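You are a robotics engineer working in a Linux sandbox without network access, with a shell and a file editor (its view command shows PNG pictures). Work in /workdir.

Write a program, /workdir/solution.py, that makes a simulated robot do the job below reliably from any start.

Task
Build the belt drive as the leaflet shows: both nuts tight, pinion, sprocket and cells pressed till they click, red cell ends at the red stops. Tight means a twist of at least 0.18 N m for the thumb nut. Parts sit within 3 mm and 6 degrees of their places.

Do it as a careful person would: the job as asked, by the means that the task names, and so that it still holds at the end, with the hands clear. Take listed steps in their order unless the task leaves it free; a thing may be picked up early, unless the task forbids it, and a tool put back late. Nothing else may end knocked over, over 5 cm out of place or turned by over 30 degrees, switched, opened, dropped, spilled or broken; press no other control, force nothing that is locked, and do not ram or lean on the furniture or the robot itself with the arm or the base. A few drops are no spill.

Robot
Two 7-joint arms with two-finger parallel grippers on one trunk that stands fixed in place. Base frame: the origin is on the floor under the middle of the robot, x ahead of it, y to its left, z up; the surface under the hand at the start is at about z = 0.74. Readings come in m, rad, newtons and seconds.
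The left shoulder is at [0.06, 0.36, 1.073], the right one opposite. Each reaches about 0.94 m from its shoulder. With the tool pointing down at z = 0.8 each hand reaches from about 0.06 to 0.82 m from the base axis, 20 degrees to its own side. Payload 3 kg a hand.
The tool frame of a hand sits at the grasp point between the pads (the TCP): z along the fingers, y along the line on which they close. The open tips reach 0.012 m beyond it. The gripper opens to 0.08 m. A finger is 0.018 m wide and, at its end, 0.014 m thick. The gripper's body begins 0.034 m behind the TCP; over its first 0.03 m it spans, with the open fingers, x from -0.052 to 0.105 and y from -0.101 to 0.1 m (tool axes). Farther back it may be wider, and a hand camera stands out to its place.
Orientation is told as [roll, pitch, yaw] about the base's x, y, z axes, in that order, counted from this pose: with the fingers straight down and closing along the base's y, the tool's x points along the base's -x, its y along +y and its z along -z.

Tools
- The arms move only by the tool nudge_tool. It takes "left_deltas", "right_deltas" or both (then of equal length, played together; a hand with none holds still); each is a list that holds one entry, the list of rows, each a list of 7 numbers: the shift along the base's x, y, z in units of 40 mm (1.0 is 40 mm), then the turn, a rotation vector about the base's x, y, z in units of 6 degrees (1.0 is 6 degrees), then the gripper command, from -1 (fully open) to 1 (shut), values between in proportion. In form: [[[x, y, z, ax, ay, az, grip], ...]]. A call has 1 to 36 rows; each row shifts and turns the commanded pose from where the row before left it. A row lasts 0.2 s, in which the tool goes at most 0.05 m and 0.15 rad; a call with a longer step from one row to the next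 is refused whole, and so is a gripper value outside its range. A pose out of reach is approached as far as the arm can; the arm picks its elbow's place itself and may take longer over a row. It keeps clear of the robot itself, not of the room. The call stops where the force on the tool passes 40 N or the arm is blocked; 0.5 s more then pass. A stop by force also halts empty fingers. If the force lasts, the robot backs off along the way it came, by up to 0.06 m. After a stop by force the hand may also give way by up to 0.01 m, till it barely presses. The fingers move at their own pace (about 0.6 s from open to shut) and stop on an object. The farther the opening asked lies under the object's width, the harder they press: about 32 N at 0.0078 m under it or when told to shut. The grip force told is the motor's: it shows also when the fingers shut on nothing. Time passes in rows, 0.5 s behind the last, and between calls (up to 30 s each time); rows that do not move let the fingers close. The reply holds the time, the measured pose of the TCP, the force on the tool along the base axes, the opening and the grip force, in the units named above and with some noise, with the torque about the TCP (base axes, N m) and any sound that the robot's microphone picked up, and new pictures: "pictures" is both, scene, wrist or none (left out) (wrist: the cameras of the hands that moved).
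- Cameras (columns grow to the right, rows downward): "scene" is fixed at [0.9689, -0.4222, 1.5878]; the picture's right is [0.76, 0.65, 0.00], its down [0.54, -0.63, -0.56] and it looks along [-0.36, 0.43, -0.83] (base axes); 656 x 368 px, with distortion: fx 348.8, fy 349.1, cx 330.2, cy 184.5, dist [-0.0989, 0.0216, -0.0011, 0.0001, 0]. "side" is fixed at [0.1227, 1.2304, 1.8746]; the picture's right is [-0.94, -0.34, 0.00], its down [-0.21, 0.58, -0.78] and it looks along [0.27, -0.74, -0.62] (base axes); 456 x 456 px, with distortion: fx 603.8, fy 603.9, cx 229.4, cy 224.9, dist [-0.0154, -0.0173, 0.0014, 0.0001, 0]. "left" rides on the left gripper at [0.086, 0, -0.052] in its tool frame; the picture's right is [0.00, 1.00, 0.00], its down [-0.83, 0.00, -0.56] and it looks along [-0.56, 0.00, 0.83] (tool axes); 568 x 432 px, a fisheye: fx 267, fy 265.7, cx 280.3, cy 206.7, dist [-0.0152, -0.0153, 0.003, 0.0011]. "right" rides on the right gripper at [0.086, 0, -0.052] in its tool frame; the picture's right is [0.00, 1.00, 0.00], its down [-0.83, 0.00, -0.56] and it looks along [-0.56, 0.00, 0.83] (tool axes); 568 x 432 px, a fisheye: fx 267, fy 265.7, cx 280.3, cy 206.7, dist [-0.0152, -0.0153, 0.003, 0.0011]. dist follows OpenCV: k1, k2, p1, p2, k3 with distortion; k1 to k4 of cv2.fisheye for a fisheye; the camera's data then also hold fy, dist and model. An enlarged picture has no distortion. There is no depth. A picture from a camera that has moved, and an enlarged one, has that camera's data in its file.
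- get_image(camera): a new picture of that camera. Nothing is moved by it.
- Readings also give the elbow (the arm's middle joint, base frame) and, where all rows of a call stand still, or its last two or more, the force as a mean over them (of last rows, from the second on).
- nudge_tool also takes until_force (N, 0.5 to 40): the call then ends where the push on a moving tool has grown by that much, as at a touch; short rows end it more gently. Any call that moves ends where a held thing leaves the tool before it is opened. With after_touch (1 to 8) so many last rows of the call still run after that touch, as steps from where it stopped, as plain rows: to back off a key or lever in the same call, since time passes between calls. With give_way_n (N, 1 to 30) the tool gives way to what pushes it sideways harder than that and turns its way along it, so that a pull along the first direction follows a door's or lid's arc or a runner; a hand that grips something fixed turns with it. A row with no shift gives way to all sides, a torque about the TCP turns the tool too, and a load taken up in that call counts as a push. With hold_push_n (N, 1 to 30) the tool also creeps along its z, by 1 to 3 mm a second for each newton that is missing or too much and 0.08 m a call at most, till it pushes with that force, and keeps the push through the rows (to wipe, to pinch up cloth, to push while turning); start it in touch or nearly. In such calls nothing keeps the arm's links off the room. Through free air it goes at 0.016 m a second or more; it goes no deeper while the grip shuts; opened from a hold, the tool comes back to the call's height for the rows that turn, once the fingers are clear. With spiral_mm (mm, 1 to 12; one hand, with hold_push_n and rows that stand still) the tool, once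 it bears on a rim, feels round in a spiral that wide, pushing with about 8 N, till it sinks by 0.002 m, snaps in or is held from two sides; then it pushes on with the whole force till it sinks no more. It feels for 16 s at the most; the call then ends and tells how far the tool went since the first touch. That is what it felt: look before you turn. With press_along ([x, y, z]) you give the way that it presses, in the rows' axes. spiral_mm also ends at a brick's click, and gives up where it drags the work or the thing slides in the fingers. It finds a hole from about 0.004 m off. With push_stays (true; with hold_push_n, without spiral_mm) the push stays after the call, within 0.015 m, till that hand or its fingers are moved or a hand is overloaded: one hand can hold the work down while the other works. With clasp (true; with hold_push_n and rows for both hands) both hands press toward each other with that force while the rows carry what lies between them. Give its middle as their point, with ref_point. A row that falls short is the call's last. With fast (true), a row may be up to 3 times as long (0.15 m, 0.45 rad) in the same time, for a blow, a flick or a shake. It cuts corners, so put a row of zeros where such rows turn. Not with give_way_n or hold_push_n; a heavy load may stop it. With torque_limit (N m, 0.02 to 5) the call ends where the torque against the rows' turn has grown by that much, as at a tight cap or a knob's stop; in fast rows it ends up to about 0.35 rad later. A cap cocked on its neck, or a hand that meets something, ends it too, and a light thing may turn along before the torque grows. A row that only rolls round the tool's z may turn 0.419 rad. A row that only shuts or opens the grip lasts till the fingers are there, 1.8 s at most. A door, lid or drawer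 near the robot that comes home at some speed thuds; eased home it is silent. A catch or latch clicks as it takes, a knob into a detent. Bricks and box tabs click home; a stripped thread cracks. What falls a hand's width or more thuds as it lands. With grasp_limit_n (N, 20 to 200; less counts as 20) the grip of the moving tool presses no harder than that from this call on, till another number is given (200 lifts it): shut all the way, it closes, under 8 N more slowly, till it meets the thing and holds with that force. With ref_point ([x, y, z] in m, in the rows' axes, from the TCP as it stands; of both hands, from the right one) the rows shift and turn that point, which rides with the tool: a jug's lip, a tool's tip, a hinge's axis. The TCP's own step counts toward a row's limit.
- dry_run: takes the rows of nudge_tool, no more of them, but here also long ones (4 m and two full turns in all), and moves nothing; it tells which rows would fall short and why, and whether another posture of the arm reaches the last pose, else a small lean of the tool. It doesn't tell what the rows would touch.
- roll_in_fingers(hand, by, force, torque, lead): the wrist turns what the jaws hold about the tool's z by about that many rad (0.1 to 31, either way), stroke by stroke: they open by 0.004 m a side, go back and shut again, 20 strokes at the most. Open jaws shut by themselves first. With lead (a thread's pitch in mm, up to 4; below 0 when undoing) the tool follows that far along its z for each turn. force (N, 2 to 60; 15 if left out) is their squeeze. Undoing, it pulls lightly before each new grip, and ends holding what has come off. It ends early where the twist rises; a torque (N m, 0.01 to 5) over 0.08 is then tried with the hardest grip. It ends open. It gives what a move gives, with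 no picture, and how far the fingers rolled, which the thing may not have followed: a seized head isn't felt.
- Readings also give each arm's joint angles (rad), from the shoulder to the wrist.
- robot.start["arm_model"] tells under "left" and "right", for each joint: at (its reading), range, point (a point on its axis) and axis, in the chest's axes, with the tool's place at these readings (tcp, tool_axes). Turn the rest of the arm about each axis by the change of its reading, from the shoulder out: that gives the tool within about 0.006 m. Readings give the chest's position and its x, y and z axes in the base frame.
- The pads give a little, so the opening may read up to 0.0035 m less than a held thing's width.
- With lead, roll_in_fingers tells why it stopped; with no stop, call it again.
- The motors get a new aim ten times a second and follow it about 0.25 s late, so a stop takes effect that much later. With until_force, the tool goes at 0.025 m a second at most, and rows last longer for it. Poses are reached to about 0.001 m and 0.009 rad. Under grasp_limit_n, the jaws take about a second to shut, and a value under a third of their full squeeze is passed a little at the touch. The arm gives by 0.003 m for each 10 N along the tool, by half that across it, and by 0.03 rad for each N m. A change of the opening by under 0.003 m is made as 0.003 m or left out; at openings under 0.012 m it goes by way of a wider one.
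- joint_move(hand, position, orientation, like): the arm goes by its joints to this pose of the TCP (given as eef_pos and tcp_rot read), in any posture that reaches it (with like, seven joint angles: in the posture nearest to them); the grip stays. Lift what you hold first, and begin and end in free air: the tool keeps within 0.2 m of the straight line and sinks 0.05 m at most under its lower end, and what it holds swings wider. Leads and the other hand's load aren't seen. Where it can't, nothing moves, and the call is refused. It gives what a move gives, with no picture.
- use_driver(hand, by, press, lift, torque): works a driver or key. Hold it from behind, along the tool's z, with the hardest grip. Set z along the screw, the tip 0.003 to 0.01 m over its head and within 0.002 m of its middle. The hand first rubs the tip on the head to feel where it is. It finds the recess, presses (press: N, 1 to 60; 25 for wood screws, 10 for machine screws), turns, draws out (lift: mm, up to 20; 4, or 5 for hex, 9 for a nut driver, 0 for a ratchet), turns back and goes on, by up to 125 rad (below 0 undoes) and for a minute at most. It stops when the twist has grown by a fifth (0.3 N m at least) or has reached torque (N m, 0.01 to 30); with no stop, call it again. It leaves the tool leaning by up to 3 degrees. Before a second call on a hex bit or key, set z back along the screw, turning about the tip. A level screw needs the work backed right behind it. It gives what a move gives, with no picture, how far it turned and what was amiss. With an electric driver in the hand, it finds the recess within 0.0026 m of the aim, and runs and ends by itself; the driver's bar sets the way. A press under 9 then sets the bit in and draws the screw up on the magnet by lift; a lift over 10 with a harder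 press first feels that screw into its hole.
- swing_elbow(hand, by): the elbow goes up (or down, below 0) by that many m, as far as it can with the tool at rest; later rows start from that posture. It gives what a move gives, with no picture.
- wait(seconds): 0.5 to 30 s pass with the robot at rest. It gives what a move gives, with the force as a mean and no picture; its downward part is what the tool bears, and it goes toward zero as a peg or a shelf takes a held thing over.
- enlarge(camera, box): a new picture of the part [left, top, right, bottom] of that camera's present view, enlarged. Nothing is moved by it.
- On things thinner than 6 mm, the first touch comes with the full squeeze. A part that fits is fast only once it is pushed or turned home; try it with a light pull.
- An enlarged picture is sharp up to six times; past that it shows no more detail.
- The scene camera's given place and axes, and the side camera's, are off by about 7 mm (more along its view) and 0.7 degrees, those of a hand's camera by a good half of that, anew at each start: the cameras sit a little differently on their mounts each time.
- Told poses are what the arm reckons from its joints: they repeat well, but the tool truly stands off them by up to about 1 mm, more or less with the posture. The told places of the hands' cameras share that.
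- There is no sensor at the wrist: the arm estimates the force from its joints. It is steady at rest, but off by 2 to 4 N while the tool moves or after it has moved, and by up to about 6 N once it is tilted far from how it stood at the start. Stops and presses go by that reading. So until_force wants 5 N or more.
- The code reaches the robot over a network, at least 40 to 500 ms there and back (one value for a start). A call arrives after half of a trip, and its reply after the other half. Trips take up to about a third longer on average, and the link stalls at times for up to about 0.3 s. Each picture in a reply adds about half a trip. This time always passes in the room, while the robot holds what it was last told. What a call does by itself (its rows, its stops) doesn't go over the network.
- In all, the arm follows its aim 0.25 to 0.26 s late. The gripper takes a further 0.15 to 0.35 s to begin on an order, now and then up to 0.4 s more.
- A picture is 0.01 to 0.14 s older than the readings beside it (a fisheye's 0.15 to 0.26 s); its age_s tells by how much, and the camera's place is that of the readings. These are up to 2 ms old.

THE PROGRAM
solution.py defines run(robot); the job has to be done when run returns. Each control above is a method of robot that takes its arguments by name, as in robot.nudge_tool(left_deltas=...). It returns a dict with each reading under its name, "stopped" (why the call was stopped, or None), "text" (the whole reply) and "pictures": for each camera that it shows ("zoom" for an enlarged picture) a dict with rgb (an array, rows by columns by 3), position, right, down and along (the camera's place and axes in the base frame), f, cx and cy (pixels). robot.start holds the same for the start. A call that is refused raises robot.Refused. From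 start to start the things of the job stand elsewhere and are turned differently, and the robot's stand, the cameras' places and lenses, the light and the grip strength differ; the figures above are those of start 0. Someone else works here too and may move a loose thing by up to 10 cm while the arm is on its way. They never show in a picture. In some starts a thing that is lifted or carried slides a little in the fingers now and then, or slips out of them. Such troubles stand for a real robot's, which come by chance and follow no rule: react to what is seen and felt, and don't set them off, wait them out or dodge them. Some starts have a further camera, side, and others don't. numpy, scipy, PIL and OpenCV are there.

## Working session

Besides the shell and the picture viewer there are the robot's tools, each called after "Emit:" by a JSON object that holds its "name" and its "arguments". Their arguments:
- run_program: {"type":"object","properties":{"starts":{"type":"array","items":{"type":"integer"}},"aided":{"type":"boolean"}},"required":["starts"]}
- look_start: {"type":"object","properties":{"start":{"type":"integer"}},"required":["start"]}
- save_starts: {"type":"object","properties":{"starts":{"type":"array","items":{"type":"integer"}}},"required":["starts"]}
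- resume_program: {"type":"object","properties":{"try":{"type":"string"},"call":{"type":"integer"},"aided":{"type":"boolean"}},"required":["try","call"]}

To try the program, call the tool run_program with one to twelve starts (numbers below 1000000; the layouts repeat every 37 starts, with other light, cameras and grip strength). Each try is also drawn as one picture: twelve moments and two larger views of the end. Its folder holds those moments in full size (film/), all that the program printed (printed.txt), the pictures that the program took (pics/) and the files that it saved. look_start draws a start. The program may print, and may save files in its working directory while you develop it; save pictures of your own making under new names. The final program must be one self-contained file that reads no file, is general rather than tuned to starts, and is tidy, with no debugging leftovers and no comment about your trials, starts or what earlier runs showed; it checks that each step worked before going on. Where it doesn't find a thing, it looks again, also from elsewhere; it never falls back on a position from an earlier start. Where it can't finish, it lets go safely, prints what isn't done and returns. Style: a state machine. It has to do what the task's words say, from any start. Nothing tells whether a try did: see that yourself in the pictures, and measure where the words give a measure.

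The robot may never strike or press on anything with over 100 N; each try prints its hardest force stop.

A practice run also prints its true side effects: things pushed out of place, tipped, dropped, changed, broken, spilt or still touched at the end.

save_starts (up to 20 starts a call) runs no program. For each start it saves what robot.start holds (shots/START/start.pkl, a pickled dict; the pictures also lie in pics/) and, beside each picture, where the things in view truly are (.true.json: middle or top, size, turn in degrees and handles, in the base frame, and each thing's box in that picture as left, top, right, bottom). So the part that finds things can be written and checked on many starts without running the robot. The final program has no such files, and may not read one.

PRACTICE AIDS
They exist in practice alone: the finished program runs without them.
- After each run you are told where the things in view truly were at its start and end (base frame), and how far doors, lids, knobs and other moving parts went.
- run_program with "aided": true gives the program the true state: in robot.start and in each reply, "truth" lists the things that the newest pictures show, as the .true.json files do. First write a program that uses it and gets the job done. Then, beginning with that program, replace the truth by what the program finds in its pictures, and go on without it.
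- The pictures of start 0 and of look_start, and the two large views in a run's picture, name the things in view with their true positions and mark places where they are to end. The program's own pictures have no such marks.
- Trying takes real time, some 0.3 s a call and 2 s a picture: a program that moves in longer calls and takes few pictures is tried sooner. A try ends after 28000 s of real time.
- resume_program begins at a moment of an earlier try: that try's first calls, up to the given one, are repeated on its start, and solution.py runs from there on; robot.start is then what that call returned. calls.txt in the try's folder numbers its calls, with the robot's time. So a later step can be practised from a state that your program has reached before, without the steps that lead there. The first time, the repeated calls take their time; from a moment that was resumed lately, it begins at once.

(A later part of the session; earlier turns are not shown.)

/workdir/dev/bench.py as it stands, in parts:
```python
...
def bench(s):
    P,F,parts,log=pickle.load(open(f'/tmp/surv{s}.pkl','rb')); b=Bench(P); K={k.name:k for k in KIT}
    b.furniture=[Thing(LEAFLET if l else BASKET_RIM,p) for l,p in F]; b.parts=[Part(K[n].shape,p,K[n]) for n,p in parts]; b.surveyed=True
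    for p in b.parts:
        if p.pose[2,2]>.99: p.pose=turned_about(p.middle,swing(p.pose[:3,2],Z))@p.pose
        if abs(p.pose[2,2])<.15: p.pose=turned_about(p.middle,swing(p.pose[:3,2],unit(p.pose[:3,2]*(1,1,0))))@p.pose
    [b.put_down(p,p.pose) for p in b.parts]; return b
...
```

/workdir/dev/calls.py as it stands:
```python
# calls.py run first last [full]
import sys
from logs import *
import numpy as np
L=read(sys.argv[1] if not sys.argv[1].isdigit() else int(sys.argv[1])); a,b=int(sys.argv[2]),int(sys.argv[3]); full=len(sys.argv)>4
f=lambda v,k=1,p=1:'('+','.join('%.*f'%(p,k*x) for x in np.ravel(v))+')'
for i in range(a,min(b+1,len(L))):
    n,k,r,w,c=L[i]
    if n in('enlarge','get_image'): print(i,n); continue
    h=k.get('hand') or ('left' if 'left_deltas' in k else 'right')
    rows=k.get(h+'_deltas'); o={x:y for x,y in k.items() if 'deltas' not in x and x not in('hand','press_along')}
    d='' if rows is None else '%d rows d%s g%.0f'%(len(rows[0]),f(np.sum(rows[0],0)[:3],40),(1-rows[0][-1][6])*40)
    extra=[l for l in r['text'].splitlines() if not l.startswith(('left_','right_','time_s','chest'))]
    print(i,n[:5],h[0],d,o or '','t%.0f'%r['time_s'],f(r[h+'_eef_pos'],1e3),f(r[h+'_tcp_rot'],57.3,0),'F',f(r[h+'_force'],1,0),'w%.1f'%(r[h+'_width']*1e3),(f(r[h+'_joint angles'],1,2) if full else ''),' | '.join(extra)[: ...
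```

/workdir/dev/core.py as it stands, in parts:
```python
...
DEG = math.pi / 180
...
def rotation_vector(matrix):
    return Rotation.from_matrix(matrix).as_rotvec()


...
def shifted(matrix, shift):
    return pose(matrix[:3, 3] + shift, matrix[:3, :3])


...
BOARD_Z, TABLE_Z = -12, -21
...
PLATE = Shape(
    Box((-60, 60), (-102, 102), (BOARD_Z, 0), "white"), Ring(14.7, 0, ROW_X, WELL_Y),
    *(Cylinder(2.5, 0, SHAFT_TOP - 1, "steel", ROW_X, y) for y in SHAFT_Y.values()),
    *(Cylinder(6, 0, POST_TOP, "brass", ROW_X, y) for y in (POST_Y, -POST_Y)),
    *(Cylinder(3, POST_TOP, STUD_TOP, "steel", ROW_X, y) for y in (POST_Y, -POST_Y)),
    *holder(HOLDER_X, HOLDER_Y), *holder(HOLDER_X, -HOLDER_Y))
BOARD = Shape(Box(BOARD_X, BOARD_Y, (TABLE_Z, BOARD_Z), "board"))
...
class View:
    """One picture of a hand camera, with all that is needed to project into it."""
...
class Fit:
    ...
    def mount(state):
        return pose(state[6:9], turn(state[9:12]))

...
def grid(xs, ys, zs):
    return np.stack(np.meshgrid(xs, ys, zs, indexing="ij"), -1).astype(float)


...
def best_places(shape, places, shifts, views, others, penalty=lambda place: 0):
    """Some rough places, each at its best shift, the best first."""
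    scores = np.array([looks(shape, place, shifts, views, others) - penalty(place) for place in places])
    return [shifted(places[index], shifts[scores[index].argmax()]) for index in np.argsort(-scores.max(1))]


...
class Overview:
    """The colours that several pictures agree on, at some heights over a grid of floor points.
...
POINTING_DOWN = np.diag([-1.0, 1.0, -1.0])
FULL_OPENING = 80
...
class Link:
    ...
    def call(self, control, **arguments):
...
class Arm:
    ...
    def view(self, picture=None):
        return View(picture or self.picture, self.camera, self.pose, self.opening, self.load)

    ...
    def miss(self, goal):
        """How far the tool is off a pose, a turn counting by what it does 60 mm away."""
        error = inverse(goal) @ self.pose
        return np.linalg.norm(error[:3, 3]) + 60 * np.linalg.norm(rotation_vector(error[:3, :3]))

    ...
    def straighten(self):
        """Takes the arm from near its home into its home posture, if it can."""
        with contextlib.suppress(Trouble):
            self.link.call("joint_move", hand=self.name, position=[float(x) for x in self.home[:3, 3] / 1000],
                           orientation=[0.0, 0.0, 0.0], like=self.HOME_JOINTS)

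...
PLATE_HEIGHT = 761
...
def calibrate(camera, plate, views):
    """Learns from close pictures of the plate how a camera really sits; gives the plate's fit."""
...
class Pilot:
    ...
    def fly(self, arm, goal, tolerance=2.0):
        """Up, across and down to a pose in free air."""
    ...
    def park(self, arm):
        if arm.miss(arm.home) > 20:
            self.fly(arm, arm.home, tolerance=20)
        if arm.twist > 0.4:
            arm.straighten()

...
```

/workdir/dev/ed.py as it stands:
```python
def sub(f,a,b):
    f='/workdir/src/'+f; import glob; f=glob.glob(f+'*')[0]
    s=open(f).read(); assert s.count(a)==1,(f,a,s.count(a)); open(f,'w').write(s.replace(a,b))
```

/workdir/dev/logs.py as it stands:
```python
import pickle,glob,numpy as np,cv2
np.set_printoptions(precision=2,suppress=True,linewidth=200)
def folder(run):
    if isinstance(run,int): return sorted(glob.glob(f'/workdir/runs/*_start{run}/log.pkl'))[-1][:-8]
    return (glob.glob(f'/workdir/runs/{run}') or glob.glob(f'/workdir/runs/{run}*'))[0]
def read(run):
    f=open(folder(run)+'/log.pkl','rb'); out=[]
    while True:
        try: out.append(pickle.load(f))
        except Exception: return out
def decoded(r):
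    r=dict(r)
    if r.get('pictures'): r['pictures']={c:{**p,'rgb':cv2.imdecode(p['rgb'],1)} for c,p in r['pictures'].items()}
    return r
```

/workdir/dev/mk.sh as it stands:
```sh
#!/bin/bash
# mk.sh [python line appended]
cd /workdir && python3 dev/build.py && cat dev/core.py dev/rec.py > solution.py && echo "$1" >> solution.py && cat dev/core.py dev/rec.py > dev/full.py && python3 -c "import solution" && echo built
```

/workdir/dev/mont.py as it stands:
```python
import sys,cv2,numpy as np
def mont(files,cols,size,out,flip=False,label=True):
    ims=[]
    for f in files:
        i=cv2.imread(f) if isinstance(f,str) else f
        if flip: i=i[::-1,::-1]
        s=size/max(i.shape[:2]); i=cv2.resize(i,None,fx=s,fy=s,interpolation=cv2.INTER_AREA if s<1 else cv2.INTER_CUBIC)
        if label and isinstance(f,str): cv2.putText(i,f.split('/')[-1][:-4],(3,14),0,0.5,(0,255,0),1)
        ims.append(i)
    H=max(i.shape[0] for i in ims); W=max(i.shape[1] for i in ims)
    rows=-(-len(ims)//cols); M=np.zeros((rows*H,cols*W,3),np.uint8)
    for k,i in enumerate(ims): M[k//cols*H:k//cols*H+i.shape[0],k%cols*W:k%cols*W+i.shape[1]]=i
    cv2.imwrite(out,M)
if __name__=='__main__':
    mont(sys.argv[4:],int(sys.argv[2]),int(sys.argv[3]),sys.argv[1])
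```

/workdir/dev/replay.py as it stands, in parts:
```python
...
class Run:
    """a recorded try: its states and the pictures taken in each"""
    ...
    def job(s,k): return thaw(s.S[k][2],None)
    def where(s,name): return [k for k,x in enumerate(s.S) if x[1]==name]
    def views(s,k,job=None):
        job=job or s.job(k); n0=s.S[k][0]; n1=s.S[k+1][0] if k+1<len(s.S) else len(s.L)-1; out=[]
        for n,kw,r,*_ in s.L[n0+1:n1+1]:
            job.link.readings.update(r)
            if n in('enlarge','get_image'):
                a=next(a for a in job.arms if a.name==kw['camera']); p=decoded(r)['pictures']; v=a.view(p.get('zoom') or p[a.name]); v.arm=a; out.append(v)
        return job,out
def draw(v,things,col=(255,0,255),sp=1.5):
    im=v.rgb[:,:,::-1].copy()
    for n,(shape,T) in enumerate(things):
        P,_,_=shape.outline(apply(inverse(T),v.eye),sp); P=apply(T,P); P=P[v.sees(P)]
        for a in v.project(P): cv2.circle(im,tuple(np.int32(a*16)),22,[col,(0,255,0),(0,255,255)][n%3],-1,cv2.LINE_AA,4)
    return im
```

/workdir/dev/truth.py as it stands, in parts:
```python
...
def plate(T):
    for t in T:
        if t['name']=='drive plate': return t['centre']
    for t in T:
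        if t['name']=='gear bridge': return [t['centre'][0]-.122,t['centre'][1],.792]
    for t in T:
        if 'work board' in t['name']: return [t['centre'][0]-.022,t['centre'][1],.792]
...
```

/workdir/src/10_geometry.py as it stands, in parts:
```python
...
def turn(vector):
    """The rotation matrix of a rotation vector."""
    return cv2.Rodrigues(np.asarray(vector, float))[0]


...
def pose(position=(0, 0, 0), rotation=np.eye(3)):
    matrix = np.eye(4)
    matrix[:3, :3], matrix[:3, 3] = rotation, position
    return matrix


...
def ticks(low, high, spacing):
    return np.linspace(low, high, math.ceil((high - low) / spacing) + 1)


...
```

View /tmp/a.png

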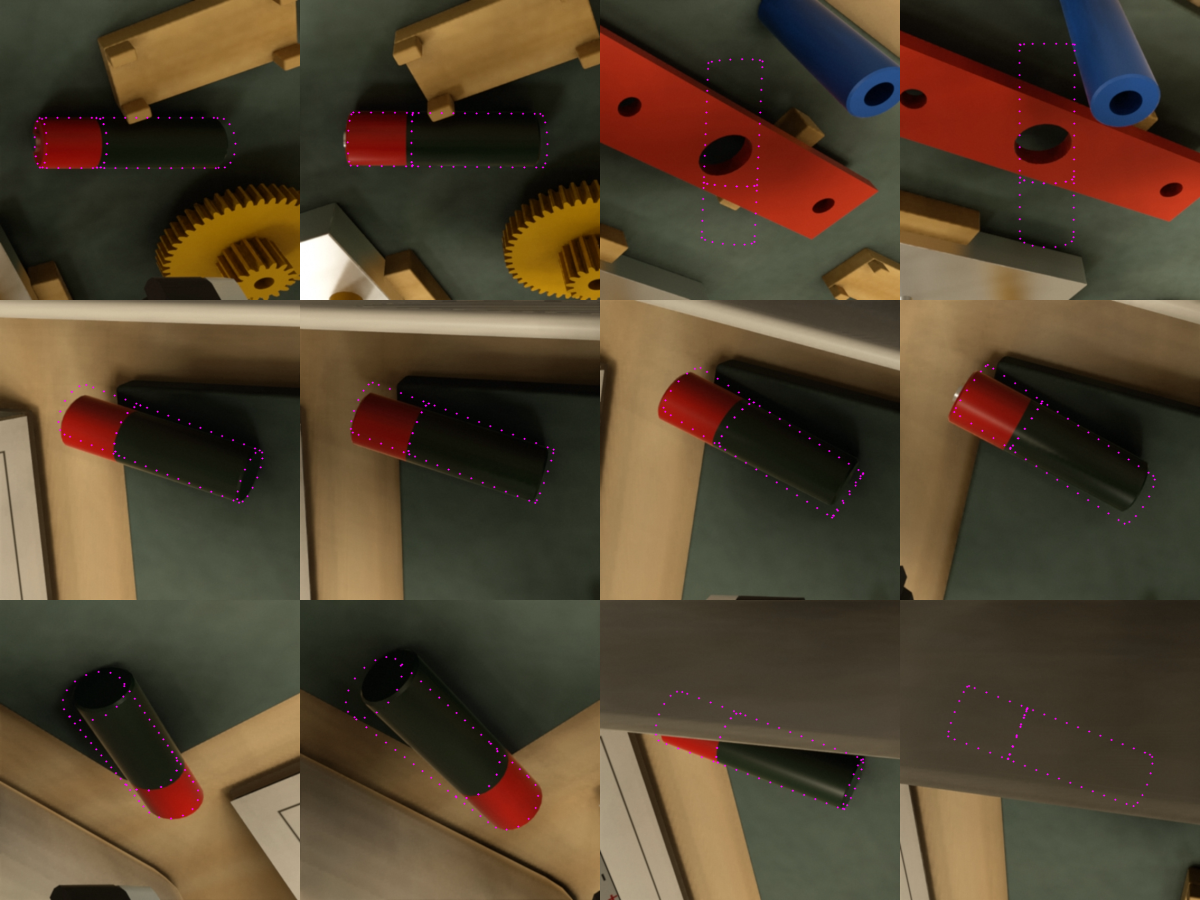

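```bash
cd /workdir && cat src/20_kit.py; cat dev/bench.py dev/t_tight.py
```

```text
# ----------------------------------------------------------------------------- the kit
# The plate's frame has its origin in the middle of the plate's top face, with the cell
# holders toward -x and the red stops toward -y.  A part's axis is its z.

ROW_X, WELL_Y, POST_Y = 26, 58, 88
SHAFT_Y = {"white": 26, "yellow": -6, "blue": -42}
BUSH_LENGTH = {"white": 26, "yellow": 34, "blue": 42}
HOLDER_X, HOLDER_Y = -40, 38
SHAFT_TOP, POST_TOP, STUD_TOP = 65, 56, 74
BOARD_Z, TABLE_Z = -12, -21
BOARD_X, BOARD_Y = (-123, 167), (-340, 340)
SIGNS = list(itertools.product((-1, 1), repeat=2))


def holder(x, y):
    yield Box((x - 11, x + 11), (y - 29, y + 29), (0, 2.7), "black")
    yield Box((x - 8, x + 8), (y - 29, y - 25.7), (2.7, 15), "red")
    yield Box((x - 8, x + 8), (y + 25.7, y + 29), (2.7, 15), "black")
    for a, b in SIGNS:
        yield Box((x + a * 7.6, x + a * 10.7), (y + b * 17.4, y + b * 22.7), (2.7, 11.3), "black")


def cradle(x, y):
    yield Box((x - 11, x + 11), (y - 22, y + 22), (BOARD_Z, -6), "wood")
    for a, b in SIGNS:
        yield Box((x + a * 7.7, x + a * 11), (y + b * 16, y + b * 22), (-6, -1), "wood")


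def peg(x, y):
    yield Cylinder(10, BOARD_Z, -4, "wood", x, y)
    yield Cylinder(2.2, -4, 1.5, "wood", x, y)


PLATE = Shape(
    Box((-60, 60), (-102, 102), (BOARD_Z, 0), "white"), Ring(14.7, 0, ROW_X, WELL_Y),
    *(Cylinder(2.5, 0, SHAFT_TOP - 1, "steel", ROW_X, y) for y in SHAFT_Y.values()),
    *(Cylinder(6, 0, POST_TOP, "brass", ROW_X, y) for y in (POST_Y, -POST_Y)),
    *(Cylinder(3, POST_TOP, STUD_TOP, "steel", ROW_X, y) for y in (POST_Y, -POST_Y)),
    *holder(HOLDER_X, HOLDER_Y), *holder(HOLDER_X, -HOLDER_Y))
BOARD = Shape(Box(BOARD_X, BOARD_Y, (TABLE_Z, BOARD_Z), "board"))
FITTINGS = [
    Shape(*(Box((a * 60.5, a * 71), (-50, 50), (BOARD_Z, -4), "wood") for a in (-1, 1)),
          *(Box((-28, 28), (b * 102.5, b * 113), (BOARD_Z, -4), "wood") for b in (-1, 1))),
    Shape(*(Box((104, 140), (y - 4, y + 4), (BOARD_Z, -2), "wood") for y in (-65, 65))),
    *(Shape(*peg(x, y)) for x in (-63, 22) for y in (-170, -255)),
    *(Shape(*cradle(97, y)) for y in (-170, -255)),
    *(Shape(Cylinder(2, BOARD_Z, -2, "wood", 2, y)) for y in (165, 225, 285)),
    *(Shape(Cylinder(2.6, BOARD_Z, -2, "wood", 72, y)) for y in (165, 225)),
    Shape(Cylinder(4, BOARD_Z, -4, "wood", -63, 225))]
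LEAFLET = Shape(Box((0, 6), (-210, 210), (0, 297), "white"))
LEAFLET_LEAN = 30 * DEG
BASKET_RIM = Shape(*(Box((a * 120, a * 130), (-125, 125), (70, 80), "white") for a in (-1, 1)),
                   *(Box((-120, 120), (b * 115, b * 125), (70, 80), "white") for b in (-1, 1)))


@dataclass(frozen=True, eq=False)
class Kind:
    """A kind of part.

    The pads take it across its axis, where it is `width` wide, at one of `heights`, the first
    for choice.  `disc` is the height of a wider portion below that.
    """
    name: str
    shape: Shape
    colour: str
    width: float
    heights: tuple
    disc: float = 0
    reversible: bool = False

    @property
    def length(self):
        return self.shape.points[:, 2].max()

    def badge(self):
        """The portion of the part that has its main colour."""
        return Shape(*(solid for solid in self.shape.solids if solid.colour == self.colour))

    def may_cover(self, area):
        """Whether a patch of its colour, seen from above, is about the right size."""
        face = np.prod(np.sort(np.ptp(self.badge.points, axis=0))[1:])
        return 0.15 * face < area < 3 * face + 900


def bored(radius, length, *solids):
    return Shape(*solids, Ring(radius, 0), Ring(radius, length))


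def bush(colour):
    length = BUSH_LENGTH[colour]
    return Kind(f"{colour} bush", bored(2.85, length, Cylinder(6, 0, length, colour)), colour,
                12, (length - 8, length / 2), reversible=True)


def gear(colour):
    shape = bored(2.85, 16, Cylinder(23.9, 0, 6, colour, teeth=1.1), Cylinder(7.9, 6, 16, colour, teeth=1.1))
    return Kind(f"{colour} gear", shape, colour, 15, (12.5,), disc=6)


CELL = Kind("cell", Shape(Cylinder(7, 0, 34, "green"), Cylinder(7, 34, 50, "red")), "red", 14, (25, 15, 35))
MOTOR = Kind("motor", Shape(Cylinder(14, 0, 5, "black"), Cylinder(14, 5, 31, "steel"), Ring(13, 32),
                            Cylinder(5, 31, 34, "steel"), Cylinder(2, 34, 43, "steel")), "steel", 28, (26, 18))
PINION = Kind("pinion", bored(2.35, 10, Cylinder(7.9, 0, 10, "brass", teeth=1.1)), "brass", 15, (6.5,),
              reversible=True)
BUSHES = {colour: bush(colour) for colour in SHAFT_Y}
GEARS = {"white": gear("white"), "yellow": gear("yellow"),
         "blue": Kind("blue gear", Shape(Cylinder(27.9, 0, 6, "blue", teeth=1.1), Cylinder(7, 6, 24, "blue"),
                                         Cylinder(4, 24, 34, "steel"), Ring(2.85, 0)), "blue", 14, (17,), disc=6)}
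BRIDGE = Kind("bridge", Shape(Box((-13, 13), (-99, 99), (0, 5), "red"), *(
    Ring(radius, z, 0, y) for z in (0, 5)
    for radius, y in ((3.3, POST_Y), (3.3, -POST_Y), (2.9, SHAFT_Y["white"]), (2.9, SHAFT_Y["yellow"]),
                      (7.5, SHAFT_Y["blue"])))), "red", 26, (0.5,))
NUT = Kind("thumb nut", bored(3.35, 15, Cylinder(7, 0, 5, "brass"), Cylinder(12.7, 5, 15, "brass", teeth=0.3)),
           "brass", 25, (11,))
SPROCKET = Kind("sprocket", bored(4.35, 15, Cylinder(18.2, 0, 5, "black", teeth=1.8), Cylinder(10, 5, 15, "black")),
                "black", 20, (11.5,), disc=5)


@dataclass(eq=False)
class Thing:
    shape: Shape
    pose: np.ndarray

    @property
    def middle(self):
        return apply(self.pose, self.shape.middle)

    @property
    def points(self):
        return apply(self.pose, self.shape.points)


@dataclass(eq=False)
class Part(Thing):
    kind: Kind
    fitted: bool = False


@dataclass(frozen=True, eq=False)
class Step:
    """A step of the leaflet.

    `seat` is the part's place in the plate's frame.  Counted from there upward, it meets what
    guides it at `guide`, comes to rest at `rest` before it is pressed or screwed home, and may
    be let go at up to `drop`.  The fingers may lean from its axis by up to `lean` degrees.
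    """
    title: str
    kind: Kind
    seat: np.ndarray
    guide: float
    rest: float = 0
    drop: float = 0
    lean: float = 0
    carrier: Kind = None

    @property
    def clicks(self):
        return self.kind in (CELL, PINION, SPROCKET)


def in_row(y, z):
    return pose((ROW_X, y, z))


STEPS = [
    *(Step(f"press the {which} cell in", CELL, pose((HOLDER_X, y + 25, 10), turn(X * 90 * DEG)), 12, rest=5, lean=180)
      for which, y in (("first", -HOLDER_Y), ("second", HOLDER_Y))),
    Step("set the motor in its well", MOTOR, in_row(WELL_Y, -9), 9, drop=2, lean=20),
    Step("press the pinion on", PINION, in_row(WELL_Y, 25), 10, rest=1, lean=20, carrier=MOTOR),
    *(Step(f"put the {colour} bush on", BUSHES[colour], in_row(y, 0), SHAFT_TOP, drop=44, lean=60)
      for colour, y in SHAFT_Y.items()),
    *(Step(f"put the {colour} gear on", GEARS[colour], in_row(y, BUSH_LENGTH[colour]), SHAFT_TOP - BUSH_LENGTH[colour],
           drop=6, lean=30) for colour, y in SHAFT_Y.items()),
    Step("put the bridge on", BRIDGE, in_row(0, POST_TOP), STUD_TOP - POST_TOP + 2, drop=2, lean=50),
    *(Step(f"tighten the {which} nut", NUT, in_row(y, POST_TOP + 5), STUD_TOP - POST_TOP - 5, rest=5.5)
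      for which, y in (("first", POST_Y), ("second", -POST_Y))),
    Step("press the sprocket on", SPROCKET, in_row(SHAFT_Y["blue"], 66), 10, rest=1, lean=20, carrier=GEARS["blue"]),
]


PAD_CENTRE = 7


def fingers(opening):
    half = opening / 2
    return [Box((-breadth, breadth), (side * half, side * (half + thickness)), z, "grey") for side in (-1, 1)
            for breadth, thickness, z in ((9, 14, (-8, 12)), (10, 20, (-18, -8)), (10.5, 27, (-34, -18)))]


# The gripper in its tool frame: body, motor box, camera, its bracket, and the wrist.
HAND_BODY = [Box((-21, 21), (-101, 101), (-100, -34), "grey"), Box((-52, -20), (-16, 16), (-85, -46), "grey"),
             Box((66, 106), (-14, 14), (-75, -34), "grey"), Box((20, 80), (-14, 14), (-100, -58), "grey"),
             Cylinder(55, -250, -95, "grey")]


def hand_shape(opening):
    """What the hand camera sees of its own gripper, at an opening in whole millimetres."""
    return Shape(*fingers(opening), HAND_BODY[0])


from replay import *
def bench(s):
    P,F,parts,log=pickle.load(open(f'/tmp/surv{s}.pkl','rb')); b=Bench(P); K={k.name:k for k in KIT}
    b.furniture=[Thing(LEAFLET if l else BASKET_RIM,p) for l,p in F]; b.parts=[Part(K[n].shape,p,K[n]) for n,p in parts]; b.surveyed=True
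    for p in b.parts:
        if p.pose[2,2]>.99: p.pose=turned_about(p.middle,swing(p.pose[:3,2],Z))@p.pose
        if abs(p.pose[2,2])<.15: p.pose=turned_about(p.middle,swing(p.pose[:3,2],unit(p.pose[:3,2]*(1,1,0))))@p.pose
    [b.put_down(p,p.pose) for p in b.parts]; return b
def arms():
    R=Run('018_start2'); j=R.job(R.where('survey')[0]); return j.arms
def picture(b,box=(560,1000,-620,0),k=1.5,marks=()):
    h=b.relief().heights[0]; x0,x1,y0,y1=box; c=Relief.CORNER
    a=h[x0-c[0]:x1-c[0],y0-c[1]:y1-c[1]]; im=cv2.applyColorMap(np.uint8(np.clip(np.sqrt(np.maximum(a-738,0))*22,0,255)),cv2.COLORMAP_TURBO)
    im=cv2.resize(im,None,fx=k,fy=k,interpolation=cv2.INTER_NEAREST)
    for P,col in marks:
        for p in P: cv2.circle(im,(int((p[1]-y0)*k),int((p[0]-x0)*k)),0,col,-1)
    return im[::-1,::-1].copy()
from bench import *
import sys
A=arms(); ims=[]
for s in map(int,sys.argv[1:]):
    b=bench(s); marks=[]
    for p in b.parts:
        if p.kind is CELL:
            t=time.process_time(); pl=plan_pick(A,b,p,STEPS[0]); t1=time.process_time(); msg='%d cell %s axis %s cost %.1f (%.1fs)'%(s,F_(p.middle),F_(p.pose[:3,2]),pl.cost,t1-t)
            if pl.arm: msg+=' lean %.0f skew %.0f tilt %.0f st %.0f'%(pl.grasp.lean,pl.grasp.skew/DEG,180-T_(pl.pick),pl.arm.posture(pl.pick)[0])
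            if pl.cost>DRAGGING_COST+5:
                sh=plan_drag(A,b,p,STEPS[0]); msg+=' shove %.1f (%.1fs)'%(sh.cost,time.process_time()-t1)
                if sh.arm: msg+=' %s open %d tilt %.0f'%(F_(sh.drag),sh.grasp.width,180-T_(sh.pick))
                pl=min(pl,sh,key=lambda p:p.cost)
            print(msg,flush=True)
            if pl.arm and pl.cost>8: marks+=[(apply(pl.pick,BODY_POINTS[BODY_POINTS[:,2]>-60]),(255,255,255)),(apply(pl.pick,finger_points(int(pl.grasp.opening if pl.drag is None else pl.grasp.width))),(255,0,255))]
    im=picture(b,marks=marks); cv2.putText(im,str(s),(5,30),0,1,(255,255,255),2); ims.append(im)
mont(ims,3,440,'/tmp/m.png')
```

```bash
cd /workdir/dev && cat > t_i.py <<'E'
from replay import *
R=Run('019_start14')
k=R.where('survey')[0]; job,views=R.views(k); print(F_(job.bench.plate[:3,3]),F_(rotation_vector(job.bench.plate[:3,:3])/DEG))
ims=[draw(v,[(PLATE,job.bench.plate)],sp=3) for v in views[5:9]]
k=R.where('find_plate')[0]; job2,v2=R.views(k)
ims+=[draw(v,[(BOARD,job.bench.plate)],sp=6) for v in v2]
steps = np.arange(-650, 650, Overview.SPACING)
ov=Overview(v2, grid(steps + 700, steps, [PLATE_HEIGHT + BOARD_Z]))
ims.append(cv2.cvtColor(np.uint8(255*np.clip(ov.agreed[0],0,1))[::-1,::-1],cv2.COLOR_GRAY2BGR))
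mont(ims,4,330,'/tmp/a.png')
for r in sorted(glob.glob('/workdir/runs/01[89]_*')):
    try:
        R=Run(r.split('/')[-1]); j=R.job(R.where('survey')[0]); print(r[-12:],F_(j.bench.plate[:3,3]),F_(rotation_vector(j.bench.plate[:3,:3])[2]/DEG))
    except Exception as e: print(r,e)
E
python3 t_i.py; python3 calls.py 019_start14 47 52 full | cut -c1-330
```

```text
(640.0,-58.0,761.0) (0.0,0.0,0.0)
s/018_start0 (658.0,45.9,761.0) (0.4)
/018_start19 (650.0,90.0,761.0) (0.0)
s/018_start2 (652.0,-8.0,761.0) (0.0)
/018_start32 (660.0,46.0,761.0) (0.0)
s/019_start1 (658.0,38.0,761.0) (0.0)
/019_start14 (640.0,-58.0,761.0) (0.0)
/019_start16 (655.5,36.4,761.0) (-0.4)
/019_start17 (656.0,42.0,761.0) (0.0)
/019_start21 (649.4,93.9,761.0) (0.4)
/019_start24 (656.5,-58.0,761.0) (0.5)
/019_start29 (705.2,93.8,761.0) (0.5)
s/019_start4 (652.5,43.9,761.0) (0.5)
s/019_start5 (654.0,44.0,761.0) (0.0)
s/019_start8 (652.0,-10.0,761.0) (0.0)
s/019_start9 (658.0,-50.8,761.0) (-0.4)
47 nudge r 15 rows d(0.6,59.6,-20.2) g80  t70 (659.8,4.8,899.1) (-0,0,-75) F (2,-1,2) w80.1 (0.69,0.67,-0.17,1.55,0.14,0.94,1.78) right joints allow a turn about the tool's z of: [0.524, -5.934]
48 enlarge
49 nudge l 11 rows d(-120.4,-300.0,19.9) g80  t78 (567.4,191.3,1018.0) (0,0,0) F (-1,2,-0) w80.1 (0.30,0.02,0.02,2.19,-0.00,0.93,0.33) left hand out of reach, approached as far as the arm can: row 10 (row 10: the arm would meet the other arm; short by 0.01 m and 0.0 rad) | left joints allow a turn about the tool's z of: [0.0, -1
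50 nudge l 3 rows d(-7.4,-21.3,2.0) g80  t79 (567.7,191.8,1017.9) (0,0,0) F (-1,2,-0) w80.1 (0.30,0.02,0.02,2.19,0.00,0.93,0.32) left hand out of reach, approached as far as the arm can: row 1 (row 1: the arm would meet the other arm; short by 0.006 m and 0.0 rad) | left joints allow a turn about the tool's z of: [0.0, -1.047]
51 nudge l 3 rows d(-7.7,-21.8,2.1) g80  t80 (567.7,191.8,1017.9) (0,0,0) F (-1,2,-0) w80.1 (0.30,0.02,0.02,2.19,0.00,0.93,0.32) left hand out of reach, approached as far as the arm can: row 1 (row 1: the arm would meet the other arm; short by 0.006 m and 0.0 rad) | left joints allow a turn about the tool's z of: [0.0, -1.047]
52 nudge l 3 rows d(-7.7,-21.8,2.1) g80  t81 (567.7,191.8,1017.9) (0,0,0) F (-1,2,-0) w80.1 (0.30,0.02,0.02,2.19,0.00,0.93,0.32) left hand out of reach, approached as far as the arm can: row 1 (row 1: the arm would meet the other arm; short by 0.006 m and 0.0 rad) | left joints allow a turn about the tool's z of: [0.0, -1.047]
```

View /tmp/a.png

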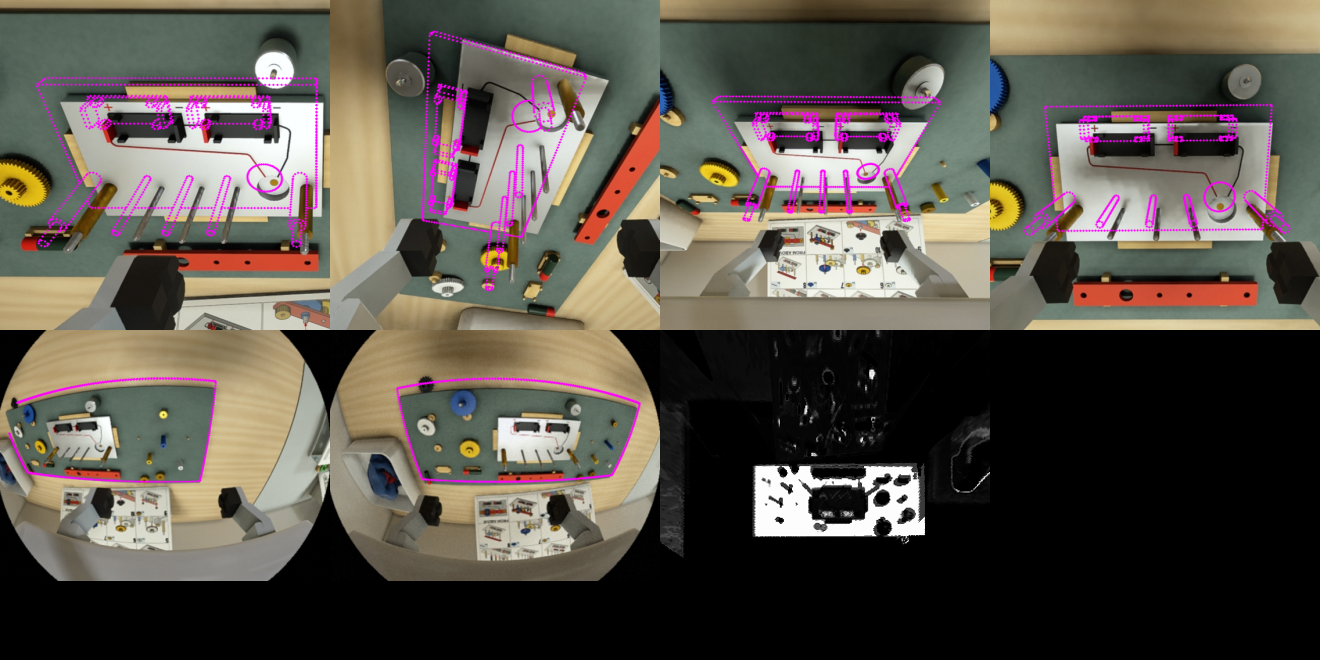

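```bash
cd /workdir/dev && cat > e1.py <<'E'
from ed import sub
# home relative to the plate
sub('50_arm','''        self.asked_opening, self.load = FULL_OPENING, None
        self.home = pose((680, 470 * self.side, 1000), POINTING_DOWN)
''','''        self.asked_opening, self.load = FULL_OPENING, None
''')
sub('50_arm','''    def straighten(self):
        """Takes the arm from near its home into its home posture, if it can."""
        with contextlib.suppress(Trouble):
            self.link.call("joint_move", hand=self.name, position=[float(x) for x in self.home[:3, 3] / 1000],
''','''    def straighten(self, position):
        """Takes the arm into its plainest posture at a position near by, if it can."""
        with contextlib.suppress(Trouble):
            self.link.call("joint_move", hand=self.name, position=[float(x) for x in position / 1000],
''')
sub('50_arm','''    def view(self, picture=None):
        return View(picture or self.picture, self.camera, self.pose, self.opening, self.load)
''','''    def view(self, picture=None):
        return View(picture or self.picture, self.camera, self.pose, self.opening, self.load)

    def view_from(self, tool):
        """The camera's field of view as it would be at another pose."""
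        return View(self.picture, self.camera, tool, self.asked_opening, self.load)
''')
sub('65_pilot','''        if arm.miss(arm.home) > 20:
            self.fly(arm, arm.home, tolerance=20)
        if arm.twist > 0.4:
            arm.straighten()
''','''        """Takes a hand out of the way, to a place high above the board's end."""
        home = pose((680, self.bench.plate[1, 3] + 430 * arm.side, 1000), POINTING_DOWN)
        if arm.miss(home) > 30:
            self.fly(arm, home, tolerance=20)
        if arm.twist > 0.4:
            arm.straighten(home[:3, 3])
''')
sub('55_bench','''    """Learns from close pictures of the plate how a camera really sits; gives the plate's fit."""
''','''    """Learns from close pictures of the plate how a camera really sits; gives the plate's fit."""
    shifts = grid(ticks(-30, 30, 3), ticks(-30, 30, 3), [0]).reshape(-1, 3)
    plate = best_places(PLATE, [plate @ pose(rotation=turn(Z * yaw * DEG)) for yaw in (-3, 0, 3)], shifts, views, ())[0]
''')
sub('70_job','''        if self.bench is None or not self.bench.surveyed:
            return self.find_plate
''','''        if self.bench is None or not self.bench.surveyed:
            self.park_both()
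            return self.find_plate
''')
sub('70_job','''        for arm in self.arms if self.pilot else ():
            with contextlib.suppress(Trouble):
                self.pilot.park(arm)
        return None
''','''        self.park_both()
        return None

    def park_both(self):
        for arm in self.arms if self.pilot else ():
            with contextlib.suppress(Trouble):
                self.pilot.park(arm)
''')
E
python3 e1.py && ./mk.sh && cat t_cal3.py | head -30; cat ../src/10_geometry.py | sed -n 1,185p | grep -n "def \|class "
```

```text
built
from replay import *
import sys
ims=[]
for s in map(int,sys.argv[1:]):
    R=Run(s); k=R.where('survey')[0]; j,V=R.views(k); after=R.job(k+1); plate=j.bench.plate; print(s,'rough',F_(plate[:3,3]),F_(rotation_vector(plate[:3,:3])/DEG))
    for a in j.arms:
        vs=[v for v in V if v.arm is a and v.fisheye is None]; m0=a.camera.mount.copy()
        for it in range(3):
            f=calibrate(a.camera,plate,vs); plate=f.pose; c=inverse(m0)@a.camera.mount
            print('  ',a.name,it,F_(plate[:3,3]),'%.2f'%(rotation_vector(plate[:3,:3])[2]/DEG),'sup %.2f'%f.support,F_(c[:3,3]),F_(rotation_vector(c[:3,:3])/DEG),'tcp seen at',F_(apply(m0@inverse(a.camera.mount),[0,0,7])))
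            if it==0 and s==19 and a.name=='left': ims+=[draw(v,[(PLATE,plate)],sp=4) for v in vs]
if ims: mont(ims,3,440,'/tmp/m.png')
7:def unit(v):
11:def turn(vector):
16:def rotation_vector(matrix):
20:def angle_between(a, b):
24:def swing(a, b):
32:def pose(position=(0, 0, 0), rotation=np.eye(3)):
38:def inverse(matrix):
42:def shifted(matrix, shift):
46:def turned_about(point, rotation):
50:def apply(matrix, points):
54:def segment(start, end, spacing):
62:def circle(centre, radius, spacing):
69:def ticks(low, high, spacing):
74:class Cylinder:
84:    def edges(self, eye, spacing):
94:    def entry(self, eye, rays, slack):
106:    def surface(self, spacing):
114:class Box:
122:    def bounds(self):
126:    def corners(self):
129:    def edges(self, eye, spacing):
135:    def entry(self, eye, rays, slack):
141:    def surface(self, spacing):
148:class Ring:
156:    def edges(self, eye, spacing):
160:class Shape:
163:    def __init__(self, *members):
170:    def entries(self, eye, points, slack=0.0):
174:    def hides(self, eye, points, slack=0.15):
177:    def outline(self, eye, spacing):
```

```bash
cd /workdir/dev && cat > t_cal4.py <<'E'
from replay import *
rng=np.random.default_rng(0)
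for r in sorted(glob.glob('/workdir/runs/01[89]_*')):
    R=Run(r.split('/')[-1]); k=R.where('survey')[0]; j,V=R.views(k); out=[]
    for a in j.arms:
        vs=[v for v in V if v.arm is a and v.fisheye is None]; m0=a.camera.mount.copy()
        if len(vs)<5: continue
        for d in (0,1):
            a.camera.mount=m0; t=time.process_time()
            f=calibrate(a.camera,shifted(j.bench.plate,d*rng.uniform(-14,14,3)*(1,1,0)),vs); out.append('%s %.2f'%(F_(f.pose[:3,3]),f.support))
    print(R.name,*out,'%.1fs'%(time.process_time()-t),flush=True)
E
python3 t_cal4.py
```

```text
018_start0 (658.1,42.8,760.1) 0.84 (658.1,42.8,760.1) 0.84 (657.9,43.5,759.3) 0.82 (657.9,43.5,759.3) 0.82 2.4s
018_start19 (657.8,93.5,760.5) 0.76 (657.8,93.5,760.5) 0.76 (657.8,92.5,759.6) 0.77 (657.8,92.5,759.6) 0.77 3.0s
018_start2 (657.8,-6.8,760.3) 0.78 (657.8,-6.8,760.3) 0.78 (658.4,-6.1,761.2) 0.78 (658.4,-6.1,761.2) 0.78 3.9s
018_start32 (658.8,43.1,761.6) 0.86 (658.8,43.1,761.6) 0.86 (658.3,43.5,761.9) 0.83 (658.3,43.5,761.9) 0.83 4.0s
019_start1 (657.7,43.7,761.1) 0.71 (657.7,43.7,761.1) 0.71 (658.7,42.4,763.3) 0.81 (658.7,42.4,763.3) 0.81 3.6s
019_start14 (657.5,-56.9,760.6) 0.76 (657.5,-56.9,760.6) 0.76 (658.1,-56.7,761.9) 0.76 (658.1,-56.7,761.9) 0.76 3.4s
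019_start16 (658.2,43.7,761.3) 0.83 (658.2,43.7,761.3) 0.83 (658.9,43.8,762.5) 0.74 (658.9,43.8,762.5) 0.74 3.9s
019_start17 (657.9,42.8,760.8) 0.74 (657.9,42.8,760.8) 0.74 (657.9,43.1,760.9) 0.84 (657.9,43.1,760.9) 0.84 3.5s
019_start21 3.5s
019_start24 (658.1,-56.5,760.8) 0.74 (658.1,-56.5,760.8) 0.74 (658.1,-56.9,760.2) 0.64 (658.1,-56.9,760.2) 0.64 4.2s
019_start29 4.3s
019_start4 (657.2,42.9,760.7) 0.82 (657.2,42.9,760.7) 0.82 (658.2,43.0,761.5) 0.82 (658.2,43.0,761.5) 0.82 3.1s
019_start5 (657.9,43.0,761.8) 0.77 (657.9,43.0,761.8) 0.77 (657.7,42.8,762.0) 0.63 (657.7,42.8,762.0) 0.63 3.5s
019_start8 (658.7,-7.3,760.9) 0.71 (658.7,-7.3,760.9) 0.71 (657.7,-6.8,761.2) 0.80 (657.7,-6.8,761.2) 0.80 3.4s
019_start9 (658.4,-57.0,762.3) 0.71 (658.4,-57.0,762.3) 0.71 (658.1,-57.1,761.3) 0.65 (658.1,-57.1,761.3) 0.65 3.8s
```

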